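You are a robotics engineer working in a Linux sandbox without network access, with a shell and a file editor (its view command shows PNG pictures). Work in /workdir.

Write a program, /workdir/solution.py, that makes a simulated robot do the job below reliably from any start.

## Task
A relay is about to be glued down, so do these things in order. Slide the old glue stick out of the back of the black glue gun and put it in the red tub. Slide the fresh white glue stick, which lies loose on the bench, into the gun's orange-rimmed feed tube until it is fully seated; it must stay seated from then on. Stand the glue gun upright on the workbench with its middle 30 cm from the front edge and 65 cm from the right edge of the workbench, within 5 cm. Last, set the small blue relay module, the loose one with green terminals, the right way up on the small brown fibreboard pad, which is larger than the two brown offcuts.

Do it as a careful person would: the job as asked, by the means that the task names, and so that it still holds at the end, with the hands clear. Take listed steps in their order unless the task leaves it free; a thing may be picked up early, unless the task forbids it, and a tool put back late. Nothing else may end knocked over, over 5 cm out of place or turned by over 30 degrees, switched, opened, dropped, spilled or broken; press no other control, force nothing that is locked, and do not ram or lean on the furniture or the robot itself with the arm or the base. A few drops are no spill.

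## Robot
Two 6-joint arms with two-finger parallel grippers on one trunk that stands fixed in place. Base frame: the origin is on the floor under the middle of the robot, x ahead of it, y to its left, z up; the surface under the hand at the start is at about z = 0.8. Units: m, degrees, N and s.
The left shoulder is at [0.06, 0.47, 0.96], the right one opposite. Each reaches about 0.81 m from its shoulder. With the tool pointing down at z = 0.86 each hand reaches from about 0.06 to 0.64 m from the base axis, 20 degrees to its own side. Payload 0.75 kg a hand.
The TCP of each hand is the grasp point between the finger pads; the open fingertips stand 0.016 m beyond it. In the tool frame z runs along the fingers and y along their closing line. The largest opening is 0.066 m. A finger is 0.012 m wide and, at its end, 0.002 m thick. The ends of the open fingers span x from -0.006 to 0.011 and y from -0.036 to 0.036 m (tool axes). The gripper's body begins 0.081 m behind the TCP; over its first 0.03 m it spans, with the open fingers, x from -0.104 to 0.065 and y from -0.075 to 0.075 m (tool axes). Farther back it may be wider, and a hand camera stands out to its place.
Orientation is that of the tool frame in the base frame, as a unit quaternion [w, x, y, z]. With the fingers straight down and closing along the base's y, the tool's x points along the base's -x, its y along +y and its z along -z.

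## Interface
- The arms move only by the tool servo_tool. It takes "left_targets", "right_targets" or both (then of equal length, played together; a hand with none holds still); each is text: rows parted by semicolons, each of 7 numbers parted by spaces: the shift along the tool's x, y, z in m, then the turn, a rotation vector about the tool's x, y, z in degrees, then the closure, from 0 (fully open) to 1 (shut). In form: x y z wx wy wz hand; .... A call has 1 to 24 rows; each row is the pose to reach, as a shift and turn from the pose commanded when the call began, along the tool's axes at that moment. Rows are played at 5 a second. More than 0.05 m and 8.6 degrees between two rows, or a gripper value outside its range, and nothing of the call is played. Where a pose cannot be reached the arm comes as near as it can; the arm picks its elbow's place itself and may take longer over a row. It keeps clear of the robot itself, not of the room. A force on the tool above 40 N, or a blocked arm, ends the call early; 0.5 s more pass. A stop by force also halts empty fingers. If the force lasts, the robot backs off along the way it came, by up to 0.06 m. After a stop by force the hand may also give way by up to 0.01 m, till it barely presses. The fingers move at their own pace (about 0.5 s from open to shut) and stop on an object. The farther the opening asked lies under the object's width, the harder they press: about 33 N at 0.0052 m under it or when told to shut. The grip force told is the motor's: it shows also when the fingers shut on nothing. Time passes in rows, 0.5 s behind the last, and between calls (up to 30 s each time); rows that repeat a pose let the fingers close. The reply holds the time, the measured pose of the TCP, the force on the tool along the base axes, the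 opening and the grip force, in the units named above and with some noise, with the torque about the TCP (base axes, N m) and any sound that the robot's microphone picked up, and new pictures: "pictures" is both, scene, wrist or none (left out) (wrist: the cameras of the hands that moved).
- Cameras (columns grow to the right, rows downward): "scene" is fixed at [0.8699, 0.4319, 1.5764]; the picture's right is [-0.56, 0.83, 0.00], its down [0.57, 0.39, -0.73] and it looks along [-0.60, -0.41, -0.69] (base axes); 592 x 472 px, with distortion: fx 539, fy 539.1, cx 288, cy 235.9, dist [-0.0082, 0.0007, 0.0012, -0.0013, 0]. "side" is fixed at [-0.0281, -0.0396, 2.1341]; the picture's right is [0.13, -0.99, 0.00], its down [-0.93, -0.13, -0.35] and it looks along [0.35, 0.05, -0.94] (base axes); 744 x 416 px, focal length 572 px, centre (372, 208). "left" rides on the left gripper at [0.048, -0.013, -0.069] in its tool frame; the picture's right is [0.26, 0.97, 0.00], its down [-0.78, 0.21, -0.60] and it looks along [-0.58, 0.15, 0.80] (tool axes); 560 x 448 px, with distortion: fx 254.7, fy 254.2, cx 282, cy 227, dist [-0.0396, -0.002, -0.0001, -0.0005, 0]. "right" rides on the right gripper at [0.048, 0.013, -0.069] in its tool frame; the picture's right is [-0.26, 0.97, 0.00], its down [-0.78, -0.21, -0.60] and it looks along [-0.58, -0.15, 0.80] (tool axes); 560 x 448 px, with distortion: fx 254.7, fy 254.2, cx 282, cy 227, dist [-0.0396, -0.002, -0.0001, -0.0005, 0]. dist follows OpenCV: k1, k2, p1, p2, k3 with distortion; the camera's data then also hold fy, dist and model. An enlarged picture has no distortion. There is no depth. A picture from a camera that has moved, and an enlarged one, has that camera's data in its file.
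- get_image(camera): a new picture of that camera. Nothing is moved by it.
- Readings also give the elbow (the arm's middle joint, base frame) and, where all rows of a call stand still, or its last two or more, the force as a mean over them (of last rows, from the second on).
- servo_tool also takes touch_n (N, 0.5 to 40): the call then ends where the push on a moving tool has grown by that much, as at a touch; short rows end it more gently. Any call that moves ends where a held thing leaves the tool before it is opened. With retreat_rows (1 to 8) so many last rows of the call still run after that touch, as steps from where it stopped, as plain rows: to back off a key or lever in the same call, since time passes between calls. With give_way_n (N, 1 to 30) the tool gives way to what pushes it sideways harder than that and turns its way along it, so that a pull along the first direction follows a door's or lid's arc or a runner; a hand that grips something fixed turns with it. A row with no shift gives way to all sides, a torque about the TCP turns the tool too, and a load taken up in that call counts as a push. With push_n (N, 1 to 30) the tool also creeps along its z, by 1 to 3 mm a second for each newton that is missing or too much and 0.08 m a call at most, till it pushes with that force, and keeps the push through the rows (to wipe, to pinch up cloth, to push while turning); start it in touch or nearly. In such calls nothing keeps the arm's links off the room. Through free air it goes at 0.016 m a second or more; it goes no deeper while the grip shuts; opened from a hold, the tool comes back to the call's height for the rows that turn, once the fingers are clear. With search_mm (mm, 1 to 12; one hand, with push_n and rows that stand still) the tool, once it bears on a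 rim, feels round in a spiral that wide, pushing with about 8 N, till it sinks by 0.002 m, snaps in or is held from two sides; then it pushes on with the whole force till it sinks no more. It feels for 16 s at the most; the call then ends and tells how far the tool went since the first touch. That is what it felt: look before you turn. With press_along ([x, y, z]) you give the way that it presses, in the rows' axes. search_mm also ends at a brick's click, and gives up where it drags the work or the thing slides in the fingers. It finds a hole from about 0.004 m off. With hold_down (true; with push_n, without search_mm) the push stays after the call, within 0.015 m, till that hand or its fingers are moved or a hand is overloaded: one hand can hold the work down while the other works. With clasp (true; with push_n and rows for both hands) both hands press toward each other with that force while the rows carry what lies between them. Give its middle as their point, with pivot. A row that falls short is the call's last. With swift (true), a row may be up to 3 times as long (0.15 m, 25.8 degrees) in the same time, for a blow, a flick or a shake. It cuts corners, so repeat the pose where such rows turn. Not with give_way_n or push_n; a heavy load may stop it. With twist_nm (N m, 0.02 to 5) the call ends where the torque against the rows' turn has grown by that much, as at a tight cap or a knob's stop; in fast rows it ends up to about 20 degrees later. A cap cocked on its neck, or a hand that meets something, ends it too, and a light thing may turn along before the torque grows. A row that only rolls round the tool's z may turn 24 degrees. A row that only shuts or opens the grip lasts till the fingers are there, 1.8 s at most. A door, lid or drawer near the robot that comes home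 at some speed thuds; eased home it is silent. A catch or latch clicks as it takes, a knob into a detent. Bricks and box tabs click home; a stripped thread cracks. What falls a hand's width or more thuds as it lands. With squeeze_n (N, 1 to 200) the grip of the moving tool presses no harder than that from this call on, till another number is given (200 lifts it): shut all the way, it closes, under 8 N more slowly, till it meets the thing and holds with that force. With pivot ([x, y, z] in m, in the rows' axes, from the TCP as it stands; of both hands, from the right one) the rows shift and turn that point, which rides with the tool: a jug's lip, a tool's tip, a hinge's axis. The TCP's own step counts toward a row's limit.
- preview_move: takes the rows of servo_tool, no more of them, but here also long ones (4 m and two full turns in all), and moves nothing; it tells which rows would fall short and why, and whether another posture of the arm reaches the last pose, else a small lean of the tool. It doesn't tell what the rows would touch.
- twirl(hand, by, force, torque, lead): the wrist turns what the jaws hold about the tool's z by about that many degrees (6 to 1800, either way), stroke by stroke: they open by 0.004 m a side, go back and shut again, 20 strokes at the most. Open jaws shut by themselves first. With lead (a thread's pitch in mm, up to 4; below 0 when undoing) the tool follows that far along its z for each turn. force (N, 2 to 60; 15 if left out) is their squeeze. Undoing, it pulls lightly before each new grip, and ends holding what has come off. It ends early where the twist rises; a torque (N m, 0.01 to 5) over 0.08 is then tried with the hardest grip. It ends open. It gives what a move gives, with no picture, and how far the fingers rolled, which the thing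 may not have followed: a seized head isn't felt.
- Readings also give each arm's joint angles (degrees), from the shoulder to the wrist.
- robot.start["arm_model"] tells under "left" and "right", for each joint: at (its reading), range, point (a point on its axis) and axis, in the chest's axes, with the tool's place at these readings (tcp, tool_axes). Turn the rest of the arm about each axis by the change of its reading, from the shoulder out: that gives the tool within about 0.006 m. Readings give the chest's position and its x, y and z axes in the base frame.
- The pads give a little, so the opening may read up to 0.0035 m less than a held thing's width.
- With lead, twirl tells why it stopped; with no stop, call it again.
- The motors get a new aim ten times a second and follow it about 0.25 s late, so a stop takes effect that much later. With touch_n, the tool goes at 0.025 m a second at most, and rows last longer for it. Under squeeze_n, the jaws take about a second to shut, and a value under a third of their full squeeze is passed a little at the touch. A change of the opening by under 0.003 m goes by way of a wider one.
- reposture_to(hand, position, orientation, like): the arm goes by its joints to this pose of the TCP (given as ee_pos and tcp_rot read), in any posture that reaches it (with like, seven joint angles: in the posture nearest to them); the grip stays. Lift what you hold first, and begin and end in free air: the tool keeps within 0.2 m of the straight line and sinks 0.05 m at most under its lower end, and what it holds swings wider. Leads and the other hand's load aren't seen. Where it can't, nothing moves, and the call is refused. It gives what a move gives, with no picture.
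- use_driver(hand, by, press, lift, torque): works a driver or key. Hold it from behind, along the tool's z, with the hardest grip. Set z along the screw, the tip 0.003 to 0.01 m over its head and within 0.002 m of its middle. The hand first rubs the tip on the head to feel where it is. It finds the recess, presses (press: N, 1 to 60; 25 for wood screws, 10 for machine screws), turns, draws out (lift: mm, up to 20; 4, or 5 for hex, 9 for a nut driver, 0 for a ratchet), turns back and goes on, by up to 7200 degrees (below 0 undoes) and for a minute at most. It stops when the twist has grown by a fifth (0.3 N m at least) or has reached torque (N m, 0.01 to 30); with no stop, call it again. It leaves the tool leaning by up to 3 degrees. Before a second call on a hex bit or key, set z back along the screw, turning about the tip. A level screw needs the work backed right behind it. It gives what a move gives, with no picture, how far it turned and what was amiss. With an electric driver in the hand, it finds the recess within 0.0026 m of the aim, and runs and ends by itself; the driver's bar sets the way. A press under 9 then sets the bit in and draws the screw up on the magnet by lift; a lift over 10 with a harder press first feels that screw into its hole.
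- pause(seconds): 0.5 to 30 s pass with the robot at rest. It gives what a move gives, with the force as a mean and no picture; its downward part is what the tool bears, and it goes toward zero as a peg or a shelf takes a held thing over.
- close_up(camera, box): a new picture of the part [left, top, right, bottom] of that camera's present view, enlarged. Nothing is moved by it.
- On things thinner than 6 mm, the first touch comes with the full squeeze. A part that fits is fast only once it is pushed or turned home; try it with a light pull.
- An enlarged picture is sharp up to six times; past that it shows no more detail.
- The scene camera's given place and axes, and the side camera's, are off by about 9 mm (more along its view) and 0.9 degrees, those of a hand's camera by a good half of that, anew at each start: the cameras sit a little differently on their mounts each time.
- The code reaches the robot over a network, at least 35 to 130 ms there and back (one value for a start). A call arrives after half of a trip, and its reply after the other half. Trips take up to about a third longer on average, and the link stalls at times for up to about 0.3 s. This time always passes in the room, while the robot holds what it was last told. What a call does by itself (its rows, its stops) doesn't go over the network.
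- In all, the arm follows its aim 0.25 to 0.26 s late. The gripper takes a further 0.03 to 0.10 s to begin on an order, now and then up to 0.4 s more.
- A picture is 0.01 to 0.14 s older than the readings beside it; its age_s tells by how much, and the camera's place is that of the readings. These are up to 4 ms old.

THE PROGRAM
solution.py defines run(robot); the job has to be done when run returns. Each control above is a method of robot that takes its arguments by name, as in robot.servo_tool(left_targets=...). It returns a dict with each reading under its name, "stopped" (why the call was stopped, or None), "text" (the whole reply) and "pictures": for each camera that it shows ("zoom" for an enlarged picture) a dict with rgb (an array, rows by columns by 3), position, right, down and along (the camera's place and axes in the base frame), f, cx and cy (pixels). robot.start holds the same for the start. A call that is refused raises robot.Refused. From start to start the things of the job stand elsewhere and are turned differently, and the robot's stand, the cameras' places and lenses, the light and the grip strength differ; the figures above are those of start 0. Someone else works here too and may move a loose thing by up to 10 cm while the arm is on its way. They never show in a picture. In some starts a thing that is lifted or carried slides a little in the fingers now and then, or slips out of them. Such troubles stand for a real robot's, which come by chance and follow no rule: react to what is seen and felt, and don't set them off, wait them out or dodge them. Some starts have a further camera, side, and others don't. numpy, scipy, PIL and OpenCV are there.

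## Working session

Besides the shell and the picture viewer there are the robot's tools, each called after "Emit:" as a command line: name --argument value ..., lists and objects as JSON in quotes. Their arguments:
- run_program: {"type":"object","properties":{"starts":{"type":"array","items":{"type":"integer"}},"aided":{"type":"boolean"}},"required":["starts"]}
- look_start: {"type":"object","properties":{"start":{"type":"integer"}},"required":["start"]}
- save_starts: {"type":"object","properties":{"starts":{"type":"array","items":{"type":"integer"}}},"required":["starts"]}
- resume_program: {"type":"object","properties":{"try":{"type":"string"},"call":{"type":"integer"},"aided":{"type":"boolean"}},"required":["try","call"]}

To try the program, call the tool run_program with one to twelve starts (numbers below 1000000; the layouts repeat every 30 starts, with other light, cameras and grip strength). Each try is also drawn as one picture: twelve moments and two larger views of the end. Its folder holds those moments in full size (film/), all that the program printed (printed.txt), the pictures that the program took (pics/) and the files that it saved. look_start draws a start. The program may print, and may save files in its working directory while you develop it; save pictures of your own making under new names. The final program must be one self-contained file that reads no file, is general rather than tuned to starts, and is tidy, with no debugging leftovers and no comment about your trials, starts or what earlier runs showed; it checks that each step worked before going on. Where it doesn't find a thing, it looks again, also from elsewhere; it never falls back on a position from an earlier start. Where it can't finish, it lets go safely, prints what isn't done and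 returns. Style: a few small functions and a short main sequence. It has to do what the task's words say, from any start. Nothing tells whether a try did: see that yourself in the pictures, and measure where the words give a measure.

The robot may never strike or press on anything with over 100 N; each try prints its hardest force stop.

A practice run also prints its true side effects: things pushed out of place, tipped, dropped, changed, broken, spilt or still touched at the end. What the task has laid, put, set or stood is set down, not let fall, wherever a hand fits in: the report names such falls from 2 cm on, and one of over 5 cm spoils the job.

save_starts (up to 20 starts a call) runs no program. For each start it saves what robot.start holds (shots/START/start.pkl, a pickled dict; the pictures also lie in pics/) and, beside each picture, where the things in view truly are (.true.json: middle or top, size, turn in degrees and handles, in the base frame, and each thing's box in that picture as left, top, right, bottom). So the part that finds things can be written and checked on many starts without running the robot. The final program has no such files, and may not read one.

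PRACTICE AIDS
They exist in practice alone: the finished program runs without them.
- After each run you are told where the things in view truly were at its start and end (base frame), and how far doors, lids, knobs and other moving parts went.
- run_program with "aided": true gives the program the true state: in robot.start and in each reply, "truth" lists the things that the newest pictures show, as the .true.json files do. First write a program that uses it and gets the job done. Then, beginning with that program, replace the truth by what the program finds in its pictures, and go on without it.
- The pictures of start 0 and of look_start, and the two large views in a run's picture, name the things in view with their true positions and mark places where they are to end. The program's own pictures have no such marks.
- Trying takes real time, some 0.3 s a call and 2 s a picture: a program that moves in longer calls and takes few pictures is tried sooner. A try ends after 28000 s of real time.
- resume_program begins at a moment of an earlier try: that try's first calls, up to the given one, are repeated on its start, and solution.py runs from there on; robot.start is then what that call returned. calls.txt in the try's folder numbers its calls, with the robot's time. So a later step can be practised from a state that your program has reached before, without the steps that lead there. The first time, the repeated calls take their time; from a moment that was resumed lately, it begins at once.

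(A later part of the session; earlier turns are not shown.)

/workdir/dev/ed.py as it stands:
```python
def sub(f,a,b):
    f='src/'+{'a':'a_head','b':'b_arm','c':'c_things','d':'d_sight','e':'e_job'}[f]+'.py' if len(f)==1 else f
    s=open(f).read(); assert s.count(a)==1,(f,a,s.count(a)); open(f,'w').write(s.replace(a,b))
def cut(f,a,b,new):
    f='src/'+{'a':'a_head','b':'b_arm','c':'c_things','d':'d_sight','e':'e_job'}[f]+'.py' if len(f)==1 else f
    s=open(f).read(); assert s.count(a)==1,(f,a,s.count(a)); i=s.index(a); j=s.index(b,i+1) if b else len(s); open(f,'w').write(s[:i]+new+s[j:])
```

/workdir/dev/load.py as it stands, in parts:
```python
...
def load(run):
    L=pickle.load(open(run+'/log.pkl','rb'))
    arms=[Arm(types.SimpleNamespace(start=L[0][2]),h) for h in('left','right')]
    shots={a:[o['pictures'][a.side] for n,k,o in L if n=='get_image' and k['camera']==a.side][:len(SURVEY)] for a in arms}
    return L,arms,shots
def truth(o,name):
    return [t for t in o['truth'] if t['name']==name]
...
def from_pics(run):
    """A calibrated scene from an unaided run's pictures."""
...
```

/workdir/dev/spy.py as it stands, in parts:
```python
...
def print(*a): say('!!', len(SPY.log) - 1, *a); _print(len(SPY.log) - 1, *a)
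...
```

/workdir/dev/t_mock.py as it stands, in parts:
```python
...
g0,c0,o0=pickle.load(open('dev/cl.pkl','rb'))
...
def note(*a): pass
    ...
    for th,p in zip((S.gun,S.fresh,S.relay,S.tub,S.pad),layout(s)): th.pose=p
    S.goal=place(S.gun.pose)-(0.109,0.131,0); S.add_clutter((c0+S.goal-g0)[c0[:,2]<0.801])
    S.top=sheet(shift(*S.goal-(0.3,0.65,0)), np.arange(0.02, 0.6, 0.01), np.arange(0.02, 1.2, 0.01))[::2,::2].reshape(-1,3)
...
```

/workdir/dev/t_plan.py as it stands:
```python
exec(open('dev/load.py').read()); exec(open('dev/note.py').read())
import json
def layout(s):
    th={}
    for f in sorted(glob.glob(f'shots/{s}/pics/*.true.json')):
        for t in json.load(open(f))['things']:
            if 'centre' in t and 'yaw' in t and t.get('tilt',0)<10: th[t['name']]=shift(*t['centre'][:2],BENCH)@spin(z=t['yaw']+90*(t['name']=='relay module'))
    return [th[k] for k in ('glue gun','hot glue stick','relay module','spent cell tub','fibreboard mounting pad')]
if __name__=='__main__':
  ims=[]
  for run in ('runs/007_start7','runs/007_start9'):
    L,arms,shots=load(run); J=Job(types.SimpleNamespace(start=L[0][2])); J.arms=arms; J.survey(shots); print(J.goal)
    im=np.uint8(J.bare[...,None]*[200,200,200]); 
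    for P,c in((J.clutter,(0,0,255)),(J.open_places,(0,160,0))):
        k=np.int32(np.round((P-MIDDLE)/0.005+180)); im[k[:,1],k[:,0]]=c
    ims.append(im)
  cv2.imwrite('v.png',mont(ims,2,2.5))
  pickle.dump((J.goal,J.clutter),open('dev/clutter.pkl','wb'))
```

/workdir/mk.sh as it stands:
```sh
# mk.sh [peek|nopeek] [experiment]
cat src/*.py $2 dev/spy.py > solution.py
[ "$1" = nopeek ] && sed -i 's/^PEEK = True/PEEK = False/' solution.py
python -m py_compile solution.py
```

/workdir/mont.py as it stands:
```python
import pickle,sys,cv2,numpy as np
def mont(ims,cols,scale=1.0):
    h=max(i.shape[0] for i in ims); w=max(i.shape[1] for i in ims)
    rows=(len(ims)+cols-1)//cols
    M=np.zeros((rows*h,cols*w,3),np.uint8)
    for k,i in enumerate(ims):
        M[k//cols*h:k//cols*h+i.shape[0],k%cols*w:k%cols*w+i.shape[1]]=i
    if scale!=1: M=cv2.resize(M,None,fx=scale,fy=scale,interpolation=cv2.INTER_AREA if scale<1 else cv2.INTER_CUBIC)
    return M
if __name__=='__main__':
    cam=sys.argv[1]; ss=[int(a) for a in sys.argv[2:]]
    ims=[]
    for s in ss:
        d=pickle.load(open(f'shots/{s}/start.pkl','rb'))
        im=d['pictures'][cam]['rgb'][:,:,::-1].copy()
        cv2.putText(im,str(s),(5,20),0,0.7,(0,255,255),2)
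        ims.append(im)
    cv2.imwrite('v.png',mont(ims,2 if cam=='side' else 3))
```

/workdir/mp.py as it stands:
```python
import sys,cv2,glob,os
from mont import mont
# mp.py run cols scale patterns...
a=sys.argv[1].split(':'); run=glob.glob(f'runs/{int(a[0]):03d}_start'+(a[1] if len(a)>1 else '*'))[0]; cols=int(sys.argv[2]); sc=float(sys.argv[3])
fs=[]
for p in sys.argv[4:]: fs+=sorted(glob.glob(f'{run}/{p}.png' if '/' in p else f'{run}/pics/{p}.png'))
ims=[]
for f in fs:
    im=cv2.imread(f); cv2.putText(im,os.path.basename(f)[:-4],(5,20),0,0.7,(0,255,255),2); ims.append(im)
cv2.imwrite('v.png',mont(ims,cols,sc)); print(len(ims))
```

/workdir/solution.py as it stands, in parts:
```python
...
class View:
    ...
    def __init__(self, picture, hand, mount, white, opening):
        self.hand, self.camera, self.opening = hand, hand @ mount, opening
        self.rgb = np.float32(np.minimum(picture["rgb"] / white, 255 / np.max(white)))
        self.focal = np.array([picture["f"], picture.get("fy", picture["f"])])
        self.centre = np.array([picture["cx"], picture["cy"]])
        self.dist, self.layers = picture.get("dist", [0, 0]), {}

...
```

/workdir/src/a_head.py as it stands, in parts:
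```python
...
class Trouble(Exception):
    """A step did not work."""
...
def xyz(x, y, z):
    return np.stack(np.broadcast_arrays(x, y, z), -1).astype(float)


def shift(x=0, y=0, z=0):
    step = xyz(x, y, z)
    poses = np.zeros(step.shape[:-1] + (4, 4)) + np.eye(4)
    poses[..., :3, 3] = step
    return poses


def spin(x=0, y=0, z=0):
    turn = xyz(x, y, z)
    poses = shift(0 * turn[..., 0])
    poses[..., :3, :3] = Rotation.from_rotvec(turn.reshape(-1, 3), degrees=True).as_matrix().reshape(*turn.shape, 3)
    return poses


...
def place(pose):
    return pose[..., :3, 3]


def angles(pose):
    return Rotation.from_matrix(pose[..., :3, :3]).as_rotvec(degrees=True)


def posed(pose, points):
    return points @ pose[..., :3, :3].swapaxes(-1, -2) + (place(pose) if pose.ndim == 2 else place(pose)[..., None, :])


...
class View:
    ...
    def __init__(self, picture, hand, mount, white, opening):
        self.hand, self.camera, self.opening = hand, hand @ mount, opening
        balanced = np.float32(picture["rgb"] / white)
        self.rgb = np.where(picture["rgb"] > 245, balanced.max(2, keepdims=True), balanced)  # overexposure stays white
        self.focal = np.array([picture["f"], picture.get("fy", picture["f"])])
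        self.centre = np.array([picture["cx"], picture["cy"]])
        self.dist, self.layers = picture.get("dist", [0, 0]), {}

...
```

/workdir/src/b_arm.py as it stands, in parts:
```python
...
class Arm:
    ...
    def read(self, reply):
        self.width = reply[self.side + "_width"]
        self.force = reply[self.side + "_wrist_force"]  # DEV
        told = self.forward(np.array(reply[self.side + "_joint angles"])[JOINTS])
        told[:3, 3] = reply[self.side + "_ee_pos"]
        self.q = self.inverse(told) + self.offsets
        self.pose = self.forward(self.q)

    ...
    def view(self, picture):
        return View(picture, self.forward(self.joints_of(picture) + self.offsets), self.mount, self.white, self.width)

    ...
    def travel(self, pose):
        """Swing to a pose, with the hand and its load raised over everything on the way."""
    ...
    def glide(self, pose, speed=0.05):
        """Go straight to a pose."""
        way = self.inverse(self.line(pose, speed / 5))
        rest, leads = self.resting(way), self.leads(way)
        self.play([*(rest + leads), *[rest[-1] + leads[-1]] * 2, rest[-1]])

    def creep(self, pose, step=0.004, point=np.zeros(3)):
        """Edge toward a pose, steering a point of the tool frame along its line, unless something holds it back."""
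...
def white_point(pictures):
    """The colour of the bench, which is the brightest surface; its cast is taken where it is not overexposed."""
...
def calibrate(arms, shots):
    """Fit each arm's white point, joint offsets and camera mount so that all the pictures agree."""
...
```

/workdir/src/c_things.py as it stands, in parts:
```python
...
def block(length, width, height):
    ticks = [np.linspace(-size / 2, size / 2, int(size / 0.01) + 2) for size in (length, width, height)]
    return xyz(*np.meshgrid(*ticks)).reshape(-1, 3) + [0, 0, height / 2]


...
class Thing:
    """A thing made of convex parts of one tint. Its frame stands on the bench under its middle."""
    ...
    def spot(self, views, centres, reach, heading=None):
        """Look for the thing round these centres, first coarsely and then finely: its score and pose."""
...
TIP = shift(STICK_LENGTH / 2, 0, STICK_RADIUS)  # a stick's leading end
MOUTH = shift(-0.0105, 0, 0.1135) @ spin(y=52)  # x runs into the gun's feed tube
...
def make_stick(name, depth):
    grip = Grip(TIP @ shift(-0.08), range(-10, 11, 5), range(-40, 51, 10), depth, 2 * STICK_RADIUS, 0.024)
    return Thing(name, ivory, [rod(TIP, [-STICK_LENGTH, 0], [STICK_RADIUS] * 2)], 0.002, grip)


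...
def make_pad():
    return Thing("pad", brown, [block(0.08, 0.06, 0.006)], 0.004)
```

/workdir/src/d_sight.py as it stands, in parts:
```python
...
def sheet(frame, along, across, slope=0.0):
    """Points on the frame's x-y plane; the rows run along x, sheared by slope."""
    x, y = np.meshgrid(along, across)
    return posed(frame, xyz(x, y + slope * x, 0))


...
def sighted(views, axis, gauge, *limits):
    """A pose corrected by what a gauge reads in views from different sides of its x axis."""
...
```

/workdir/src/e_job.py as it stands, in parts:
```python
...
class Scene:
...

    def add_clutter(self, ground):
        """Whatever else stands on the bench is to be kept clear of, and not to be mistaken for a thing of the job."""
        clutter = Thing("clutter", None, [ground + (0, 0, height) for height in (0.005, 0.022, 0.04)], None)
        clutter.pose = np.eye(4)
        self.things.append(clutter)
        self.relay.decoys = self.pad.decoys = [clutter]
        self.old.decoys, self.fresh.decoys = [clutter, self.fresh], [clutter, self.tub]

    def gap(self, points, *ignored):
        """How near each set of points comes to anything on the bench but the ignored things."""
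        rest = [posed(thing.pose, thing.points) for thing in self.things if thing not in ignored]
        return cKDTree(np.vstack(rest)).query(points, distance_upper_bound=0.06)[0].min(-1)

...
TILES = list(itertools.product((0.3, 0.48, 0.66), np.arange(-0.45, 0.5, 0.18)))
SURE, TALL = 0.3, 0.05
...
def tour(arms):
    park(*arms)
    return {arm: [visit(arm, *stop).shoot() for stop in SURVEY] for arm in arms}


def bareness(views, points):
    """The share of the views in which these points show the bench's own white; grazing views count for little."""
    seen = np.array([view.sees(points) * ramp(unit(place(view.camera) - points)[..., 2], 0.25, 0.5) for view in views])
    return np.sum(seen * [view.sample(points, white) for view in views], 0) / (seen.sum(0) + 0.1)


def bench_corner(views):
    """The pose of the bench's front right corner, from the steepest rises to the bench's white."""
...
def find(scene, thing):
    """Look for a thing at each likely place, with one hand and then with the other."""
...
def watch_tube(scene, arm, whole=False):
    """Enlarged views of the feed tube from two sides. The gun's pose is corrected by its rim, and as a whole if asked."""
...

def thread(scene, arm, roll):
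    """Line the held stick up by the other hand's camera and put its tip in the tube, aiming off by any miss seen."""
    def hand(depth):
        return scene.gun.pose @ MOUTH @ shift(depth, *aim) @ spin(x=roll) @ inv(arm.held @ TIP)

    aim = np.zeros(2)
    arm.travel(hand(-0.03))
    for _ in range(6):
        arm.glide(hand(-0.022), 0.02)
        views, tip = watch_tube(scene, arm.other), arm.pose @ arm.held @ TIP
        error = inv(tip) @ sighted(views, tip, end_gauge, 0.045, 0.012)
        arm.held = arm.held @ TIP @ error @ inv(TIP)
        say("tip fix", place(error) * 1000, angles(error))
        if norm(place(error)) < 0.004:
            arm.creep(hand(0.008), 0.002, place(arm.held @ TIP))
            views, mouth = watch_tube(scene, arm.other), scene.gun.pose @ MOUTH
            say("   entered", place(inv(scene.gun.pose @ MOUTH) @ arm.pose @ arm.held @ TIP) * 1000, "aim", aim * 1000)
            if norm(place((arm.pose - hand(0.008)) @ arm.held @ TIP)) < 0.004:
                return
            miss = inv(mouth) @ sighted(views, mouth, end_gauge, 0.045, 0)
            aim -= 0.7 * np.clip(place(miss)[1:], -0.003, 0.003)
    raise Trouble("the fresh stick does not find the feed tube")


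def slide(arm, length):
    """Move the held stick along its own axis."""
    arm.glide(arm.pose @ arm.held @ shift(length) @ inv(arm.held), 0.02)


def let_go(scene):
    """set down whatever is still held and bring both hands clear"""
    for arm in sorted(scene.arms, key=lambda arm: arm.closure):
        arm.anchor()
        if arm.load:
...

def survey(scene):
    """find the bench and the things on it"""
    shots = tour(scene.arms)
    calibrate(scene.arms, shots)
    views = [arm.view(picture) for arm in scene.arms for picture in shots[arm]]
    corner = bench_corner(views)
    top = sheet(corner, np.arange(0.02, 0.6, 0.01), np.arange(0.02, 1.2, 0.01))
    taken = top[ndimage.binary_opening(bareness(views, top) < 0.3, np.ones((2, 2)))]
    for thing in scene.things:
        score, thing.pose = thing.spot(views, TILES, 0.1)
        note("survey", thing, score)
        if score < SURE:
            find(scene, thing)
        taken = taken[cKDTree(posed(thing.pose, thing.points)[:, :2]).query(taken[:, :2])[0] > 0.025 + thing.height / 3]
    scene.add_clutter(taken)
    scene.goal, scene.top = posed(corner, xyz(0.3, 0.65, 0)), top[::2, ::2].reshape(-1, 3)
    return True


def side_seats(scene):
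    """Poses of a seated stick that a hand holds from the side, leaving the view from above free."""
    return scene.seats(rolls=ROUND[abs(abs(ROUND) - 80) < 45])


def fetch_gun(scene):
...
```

View /workdir/v.png

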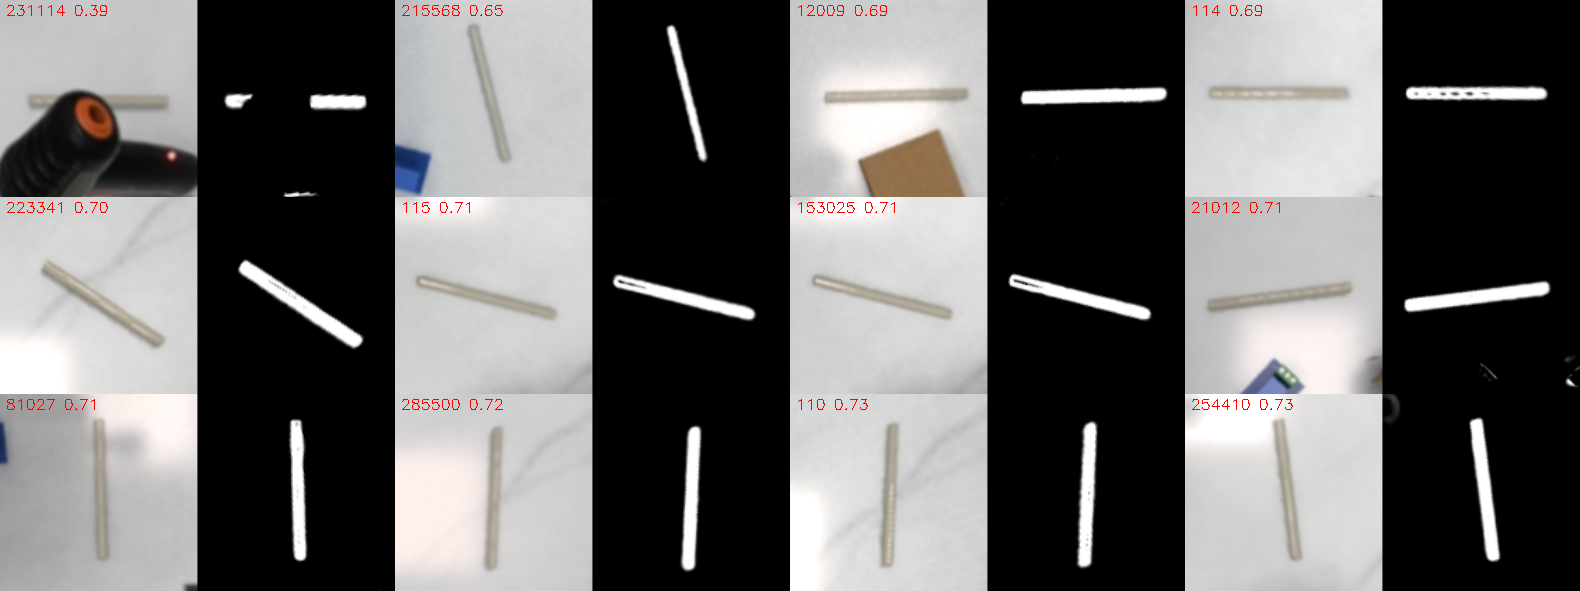

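```bash
cd /workdir; python - <<'E'
exec(open('dev/ed.py').read())
sub('a','''        balanced = np.float32(picture["rgb"] / white)
        self.rgb = np.where(picture["rgb"] > 245, balanced.max(2, keepdims=True), balanced)  # overexposure stays white
''','''        self.rgb = np.float32(np.minimum(picture["rgb"] / white, 255 / np.max(white)))
''')
E
cat > dev/t_expo6.py <<'E'
exec(open('dev/load.py').read())
say=note=lambda *a:None
R=[]
for run in sorted(glob.glob('runs/023*')+glob.glob('runs/024*')+glob.glob('runs/028*')+glob.glob('runs/036*'))[int(sys.argv[1])::2]:
    sc,shots=from_pics(run); n=run.split('start')[1]; th=sc.fresh
    c=np.array([t for f in glob.glob(f'shots/{n}/pics/*.true.json') for t in json.load(open(f))['things'] if t['name']=='hot glue stick' and t['centre'][2]<0.82][0]['centre'])
    for a in sc.arms: a.white=white_point(shots[a])
    views=[a.view(p) for a in sc.arms for p in shots[a]]
    s,p=th.spot(views,[c],0.02); d=make_stick('d',0); d.pose=p; th.decoys=[d]
    s2,p2=th.spot(views,TILES,0.1); print(n,f'{s:.2f} false {s2:.2f}',(place(p2)-sc.truth['glue gun']['centre'])[:2],end=' | ',flush=True)
E
time (python dev/t_expo6.py 0 >/tmp/a0 & python dev/t_expo6.py 1 >/tmp/a1; wait); cat /tmp/a0 /tmp/a1
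```

```text
107 0.56 false 0.27 [0.02 0.48] | 109 0.48 false 0.22 [-0.42  0.41] | 111 0.68 false 0.08 [-0.46  0.1 ] | 113 0.61 false 0.17 [-0.34 -0.71] | 115 0.54 false 0.17 [-0.42  0.39] | 118 0.53 false 0.23 [-0.4   0.38] | 11018 0.58 false 0.20 [0.02 0.48] | 13030 0.58 false 0.13 [-0.41  0.44] | 3000 0.62 false 0.23 [-0.41 -0.12] | 5012 0.53 false 0.23 [-0.41  0.46] | 7024 0.66 false 0.19 [-0.41  0.41] | 9006 0.63 false 0.14 [-0.34 -0.71] | 117008 0.57 false 0.21 [-0.42  0.46] | 141019 0.31 false 0.19 [-0.42  0.44] | 21012 0.39 false 0.20 [-0.42  0.08] | 45014 0.52 false 0.18 [-0.42  0.4 ] | 69016 0.49 false 0.18 [-0.41 -0.27] | 93029 0.61 false 0.18 [-0.4   0.43] | 207796 0.46 false 0.17 [-0.41  0.35] | 223341 0.62 false 0.16 [-0.42  0.44] | 238885 0.59 false 0.25 [-0.42  0.42] | 254410 0.58 false 0.14 [-0.41  0.43] | 269943 0.56 false 0.26 [-0.41  0.41] | 285500 0.61 false 0.26 [-0.42  0.41] | 108 0.57 false 0.15 [-0.41  0.42] | 110 0.58 false 0.25 [-0.41  0.12] | 112 0.61 false 0.26 [-0.41  0.41] | 114 0.25 false 0.19 [-0.42 -0.12] | 116 0.66 false 0.22 [-0.41  0.42] | 10027 0.61 false 0.27 [0.03 0.48] | 12009 0.45 false 0.17 [-0.41 -0.65] | 14021 0.62 false 0.28 [0.03 0.48] | 4021 0.52 false 0.15 [-0.41  0.37] | 6003 0.57 false 0.24 [-0.41  0.41] | 8015 0.61 false 0.21 [-0.41 -0.12] | 105002 0.61 false 0.24 [-0.41  0.43] | 129004 0.65 false 0.17 [-0.41  0.41] | 153025 0.58 false 0.22 [-0.42  0.4 ] | 33013 0.53 false 0.25 [-0.41  0.41] | 57015 0.62 false 0.20 [-0.41  0.42] | 81027 0.50 false 0.23 [0.02 0.48] | 200024 0.44 false 0.16 [-0.42  0.35] | 215568 0.44 false 0.14 [-0.42 -0.65] | 231114 0.35 false 0.23 [-0.42 -0.46] | 246638 0.55 false 0.22 [-0.42  0.45] | 262171 0.53 false 0.16 [-0.41  0.42] | 277715 0.59 false 0.25 [-0.41 -0.13] | 
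real	2m41.315s
user	5m8.930s
sys	0m1.027s
```

```bash
cd /workdir; python - <<'E'
exec(open('dev/ed.py').read())
cut('e','    def add_clutter(self','    def gap(','''    def add_clutter(self, ground, beyond):
        """What else stands on the bench is kept clear of; neither it nor what lies beyond is a thing of the job."""
        clutter = make_fixture([ground + (0, 0, height) for height in (0.005, 0.022, 0.04)])
        self.things.append(clutter)
        self.relay.decoys = self.pad.decoys = decoys = [clutter, make_fixture([beyond])]
        self.old.decoys, self.fresh.decoys = [*decoys, self.fresh], [*decoys, self.tub]

''')
sub('c','''    return Thing("pad", brown, [block(0.08, 0.06, 0.006)], 0.004)
''','''    return Thing("pad", brown, [block(0.08, 0.06, 0.006)], 0.004)


def make_fixture(parts):
    fixture = Thing("fixture", None, parts, None)
    fixture.pose = np.eye(4)
    return fixture
''')
cut('e','def survey(scene):','def side_seats(','''def survey(scene):
    """find the bench and the things on it"""
    def locate(thing):
        score, thing.pose = thing.spot(views, TILES, 0.1)
        note("survey", thing, score)
        if score < SURE:
            find(scene, thing)

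    shots = tour(scene.arms)
    calibrate(scene.arms, shots)
    views = [arm.view(picture) for arm in scene.arms for picture in shots[arm]]
    corner = bench_corner(views)
    top = sheet(corner, np.arange(0.02, 0.6, 0.01), np.arange(0.02, 1.2, 0.01))
    taken = top[ndimage.binary_opening(bareness(views, top) < 0.3, np.ones((2, 2)))]
    for thing in (scene.gun, scene.tub, scene.relay, scene.pad):
        locate(thing)
        taken = taken[cKDTree(posed(thing.pose, thing.points)[:, :2]).query(taken[:, :2])[0] > 0.025 + thing.height / 3]
    scene.add_clutter(taken, sheet(corner, np.arange(-0.1, -0.005, 0.01), np.arange(0, 1.5, 0.01)).reshape(-1, 3))
    locate(scene.fresh)
    scene.goal, scene.top = posed(corner, xyz(0.3, 0.65, 0)), top[::2, ::2].reshape(-1, 3)
    return True


''')
sub('dev/t_mock.py','S.add_clutter((c0+S.goal-g0)[c0[:,2]<0.801])','S.add_clutter((c0+S.goal-g0)[c0[:,2]<0.801],np.zeros((1,3)))')
E
cat > dev/t_clut.py <<'E'
exec(open('dev/load.py').read())
say=note=lambda *a:None
ims=[]
for run in sorted(glob.glob('runs/023*')+glob.glob('runs/024*')+glob.glob('runs/028*')+glob.glob('runs/036*')):
    sc,shots=from_pics(run); n=run.split('start')[1]
    for a in sc.arms: a.white=white_point(shots[a])
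    views=[a.view(p) for a in sc.arms for p in shots[a]]
    top = sheet(bench_corner(views), np.arange(0.02, 0.6, 0.01), np.arange(0.02, 1.2, 0.01)); b=bareness(views, top)
    m=ndimage.binary_opening(b < 0.3, np.ones((2, 2)))
    im=cv2.cvtColor(np.uint8(255*b.T),cv2.COLOR_GRAY2BGR); im[m.T]=(0,0,200); im=cv2.resize(im,None,fx=2.2,fy=2.2,interpolation=0); cv2.putText(im,n,(5,12),0,0.45,(255,0,0),1); ims.append(im)
cv2.imwrite('v.png',mont(ims,7,1))
E
python dev/t_clut.py
```

```text
(no output)
```

View /workdir/v.png

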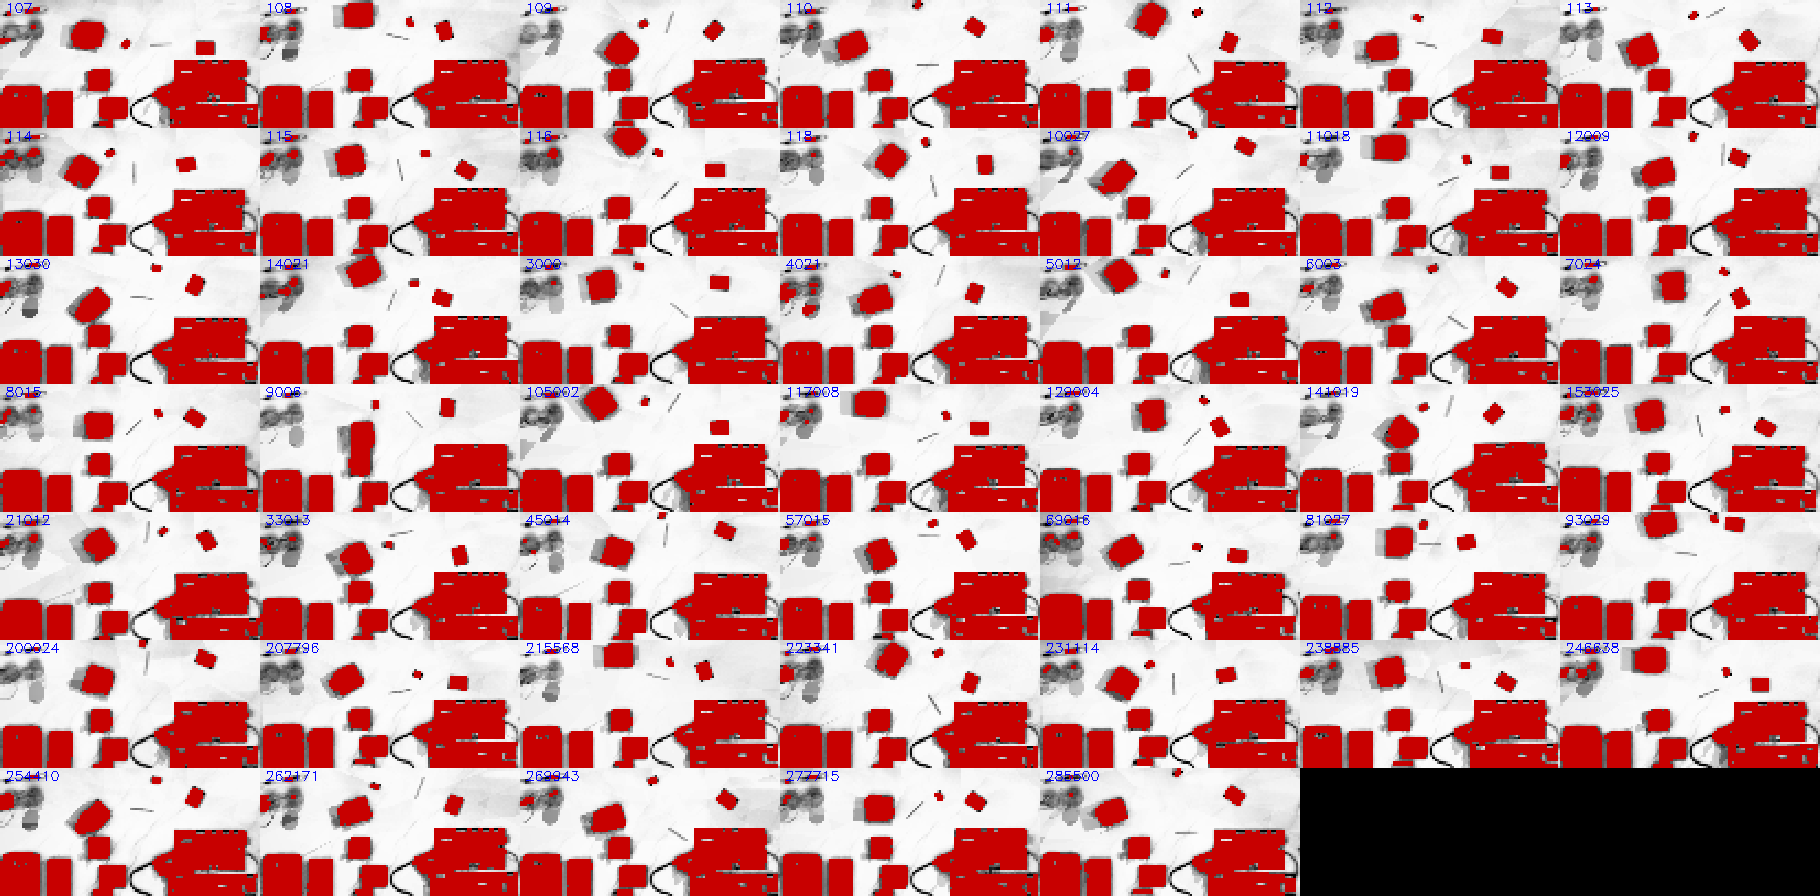

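```bash
cd /workdir; for r in runs/036*; do echo -n "${r:14}: "; ls $r/pics | grep png | grep -v ^000 | tail -n +15 | sed 's/.png//; s/_left/l/; s/_right/r/; s/_zoom/Z/' | tr '\n' ' '; echo; done | grep -e 223341 -e 262171 -e 269943 -e 285500 -e 238885 -e 254410; python mp.py 36:215568 5 0.6 196_zoom 221_zoom 226_zoom 232_zoom 237_zoom 198_zoom 223_zoom 228_zoom 234_zoom 239_zoom
```

```text
223341: 042l 046l 052r 056r 094l 098l 139l 142Z 143l 146Z 147l 168r 171r 175r 179r 183r 186r 207l 211Z 212l 214Z 215l 220r 224r 227r 230r 233r 250Z 252Z 273Z 275Z 278Z 282Z 303Z 305Z 308Z 310Z 330Z 333Z 336Z 339Z 360Z 362Z 365Z 367Z 389Z 392Z 395Z 397Z 418Z 420Z 430l 434Z 435l 437Z 438l 441l 445r 448r 484r 487Z 488r 490Z 491r 495l 498l 501l 504l 534l 537l 541l 545r 548Z 549r 552Z 553r 
238885: 042l 046l 050l 094l 098Z 099l 101Z 102l 124r 148l 152Z 153l 155Z 156l 162r 165r 168r 173r 176r 193Z 195Z 200Z 202Z 223Z 226Z 237l 240Z 241l 243Z 244l 247l 251l 254l 287r 290Z 291r 293Z 294r 300l 303l 306l 309l 340l 343l 346l 351r 354Z 355r 357Z 358r 
254410: 044l 048l 052l 096l 100Z 101l 103Z 104l 126r 149l 153Z 154l 156Z 157l 163r 166r 169r 173r 176r 193Z 195Z 218Z 220Z 225Z 227Z 246Z 248Z 252Z 254Z 274Z 276Z 288l 293Z 294l 296Z 297l 300l 303l 306l 346r 349Z 350r 352Z 353r 358l 361l 366l 369l 399l 402l 405l 410r 413Z 414r 416Z 417r 
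262171: 042l 046l 050l 054l 092l 095l 137l 142Z 143l 145Z 146l 167r 190l 193Z 194l 197Z 198l 203r 206r 211l 214l 217l 233Z 235Z 238Z 242Z 262Z 264Z 267Z 270Z 292Z 294Z 297Z 300Z 321Z 323Z 326Z 329Z 349Z 351Z 363l 366Z 367l 369Z 370l 374l 380r 383r 420r 423Z 424r 426Z 427r 431l 435r 440l 443l 475l 478l 481l 487r 491Z 492r 494Z 495r 
269943: 042l 046l 052r 056r 093l 096l 137l 141Z 142l 144Z 145l 166r 189l 192Z 193l 196Z 197l 201r 204r 207r 212r 215r 232Z 234Z 238Z 241Z 261Z 263Z 266Z 268Z 290Z 292Z 295Z 297Z 318Z 321Z 332l 335Z 336l 338Z 339l 343l 347r 350r 386r 389Z 390r 392Z 393r 397l 402r 406l 409l 441l 445l 448l 452r 455Z 456r 458Z 459r 
285500: 042l 046l 052r 056r 093l 097l 137l 141Z 142l 144Z 145l 166r 188l 192Z 193l 195Z 196l 200r 203r 207r 210r 213r 230Z 232Z 252Z 254Z 258Z 260Z 281Z 283Z 287Z 289Z 311Z 313Z 325l 329Z 330l 332Z 333l 336l 341r 344r 381r 384Z 385r 387Z 388r 392l 396r 401l 404l 435l 438l 441l 445r 449Z 450r 452Z 453r 
10
```

View /workdir/v.png

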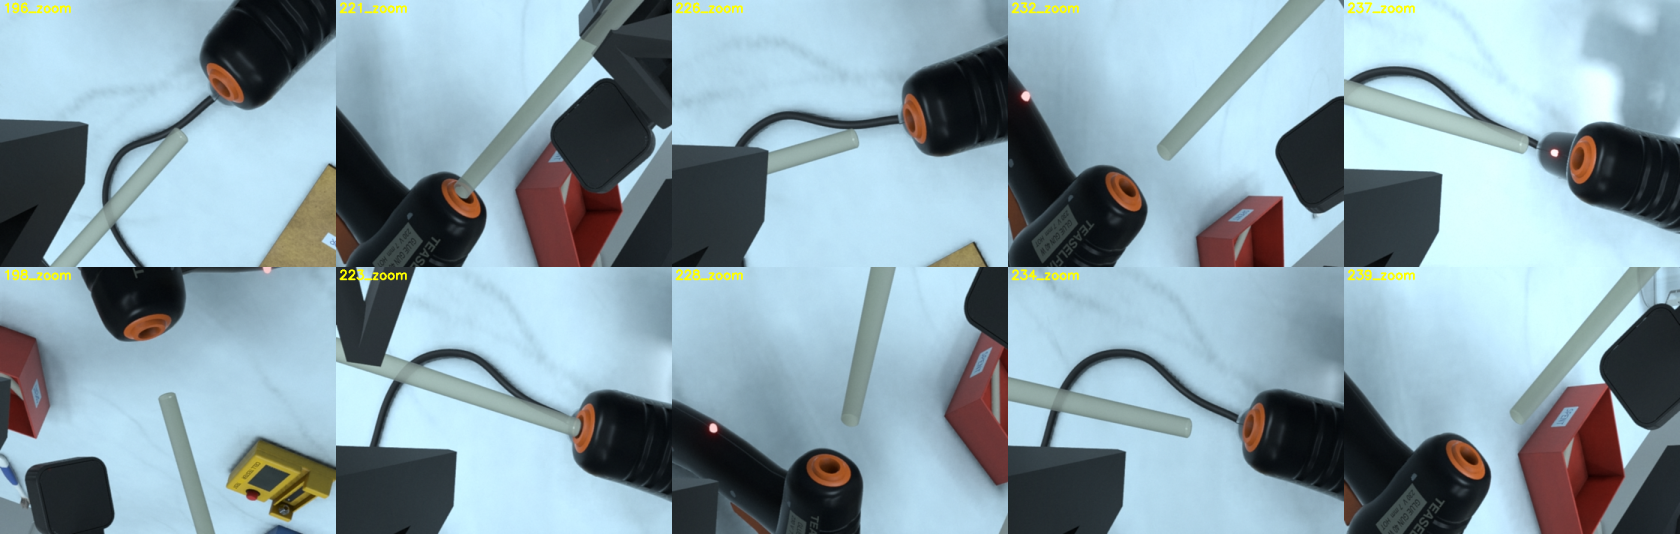

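```bash
cd /workdir; cat > dev/t_thr.py <<'E'
import cv2,sys,numpy as np,glob
sys.path.insert(0,'.')
from mont import mont
ims=[]
for a in sys.argv[2:]:
    r,ns=a.split(':'); run=glob.glob('runs/0*_start'+r)[-1] if '_' not in r else 'runs/'+r
    for n in ns.split(','):
        im=cv2.imread(f'{run}/pics/{int(n):03d}_zoom.png'); h=cv2.cvtColor(im,cv2.COLOR_BGR2HSV)
        m=np.uint8((h[...,0]>5)&(h[...,0]<14)&(h[...,1]>140)&(h[...,2]>60)); k,l,st,c=cv2.connectedComponentsWithStats(cv2.morphologyEx(m,cv2.MORPH_OPEN,np.ones((3,3))))
        i=1+np.argmax([st[j,4]/(1+np.hypot(*(c[j]-(280,224)))/150)**3 for j in range(1,k)])
        cr=cv2.resize(cv2.getRectSubPix(im,(130,130),tuple(c[i])),None,fx=2,fy=2,interpolation=cv2.INTER_CUBIC); cv2.putText(cr,f'{r[-6:]} {n}',(5,15),0,0.5,(0,255,255),1); ims.append(cr)
cv2.imwrite('v.png',mont(ims,int(sys.argv[1]),1))
E
python dev/t_thr.py 6 223341:273,275,303,305,330,333,360,362,389,392,418,420 262171:262,264,292,294,321,323 269943:261,263,290,292 285500:252,254
```

```text
(no output)
```

View /workdir/v.png

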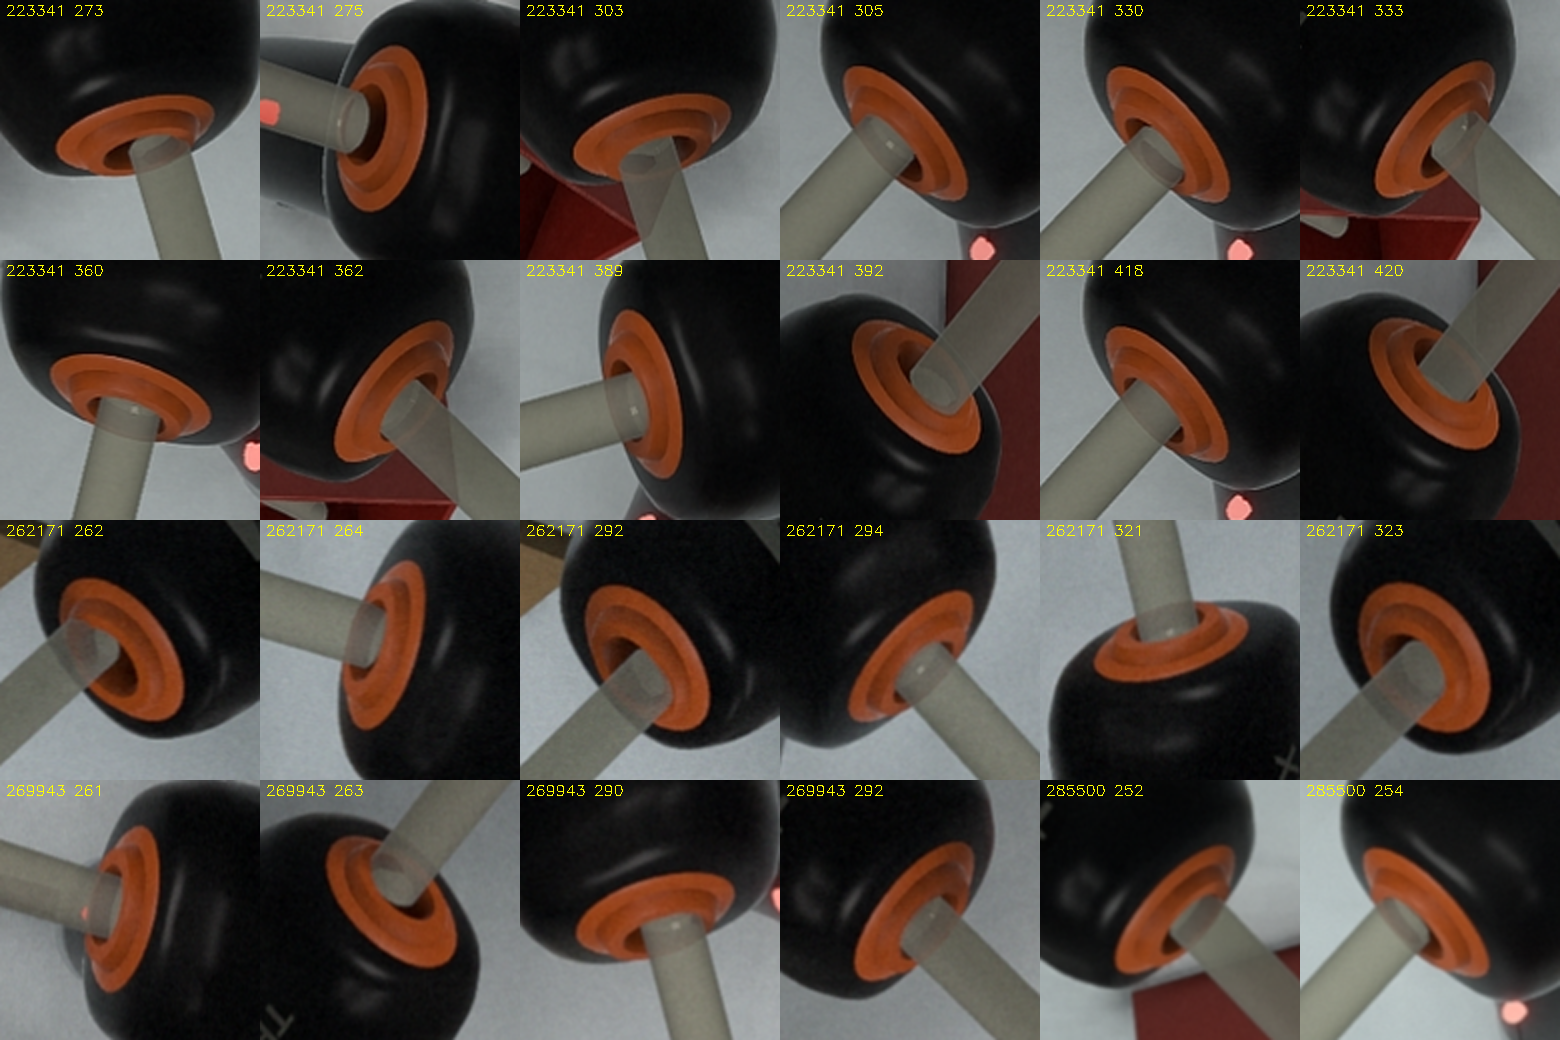

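```bash
cd /workdir; cp src/e_job.py /tmp/e_before_mid.py; python - <<'E'
exec(open('dev/ed.py').read())
cut('e','def thread(scene','def slide(','''def thread(scene, arm, roll):
    """Edge the held stick up to the feed tube, lining it up by the other hand's camera, and put its tip in."""
    def hand(depth):
        return scene.gun.pose @ MOUTH @ shift(depth) @ spin(x=roll) @ inv(arm.held @ TIP)

    def sight(ahead):
        views, tip = watch_tube(scene, arm.other), arm.pose @ arm.held @ TIP
        return inv(tip) @ sighted(views, tip, end_gauge, 0.045, ahead)

    arm.travel(hand(-0.03))
    for _ in range(6):
        arm.glide(hand(-0.022), 0.02)
        error = sight(0.012)
        arm.held = arm.held @ TIP @ error @ inv(TIP)
        say("tip fix", place(error) * 1000, angles(error))
        if norm(place(error)) > 0.004:
            continue
        for depth in (-0.012, -0.005):
            arm.creep(hand(depth), 0.002, place(arm.held @ TIP))
            error = sight(0)
            arm.held = arm.held @ shift(0, *np.clip(place(error)[1:], -0.003, 0.003))
            say("   stage", depth, "fix", place(error) * 1000, "at", place(inv(scene.gun.pose @ MOUTH) @ arm.pose @ arm.held @ TIP) * 1000)
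        for depth, step in [(-0.001, 0.001), (0.008, 0.002)]:
            arm.creep(hand(depth), step, place(arm.held @ TIP))
            say("   entered", place(inv(scene.gun.pose @ MOUTH) @ arm.pose @ arm.held @ TIP) * 1000)
        error = sight(0)
        say("   seen", place(error) * 1000, "at", place(inv(scene.gun.pose @ MOUTH) @ arm.pose @ arm.held @ TIP) * 1000)
        if norm(place((arm.pose - hand(0.008)) @ arm.held @ TIP)) < 0.004:
            return
    raise Trouble("the fresh stick does not find the feed tube")


''')
E
cat > dev/x_thread.py <<'E'

_thread = thread
class Enough(BaseException): pass
def thread(scene, arm, roll):
    for k in range(3):
        _thread(scene, arm, roll); say('IN', k)
        slide(arm, -0.035)
    raise ZeroDivisionError
E
sh mk.sh nopeek dev/x_thread.py
```

```text
(no output)
```

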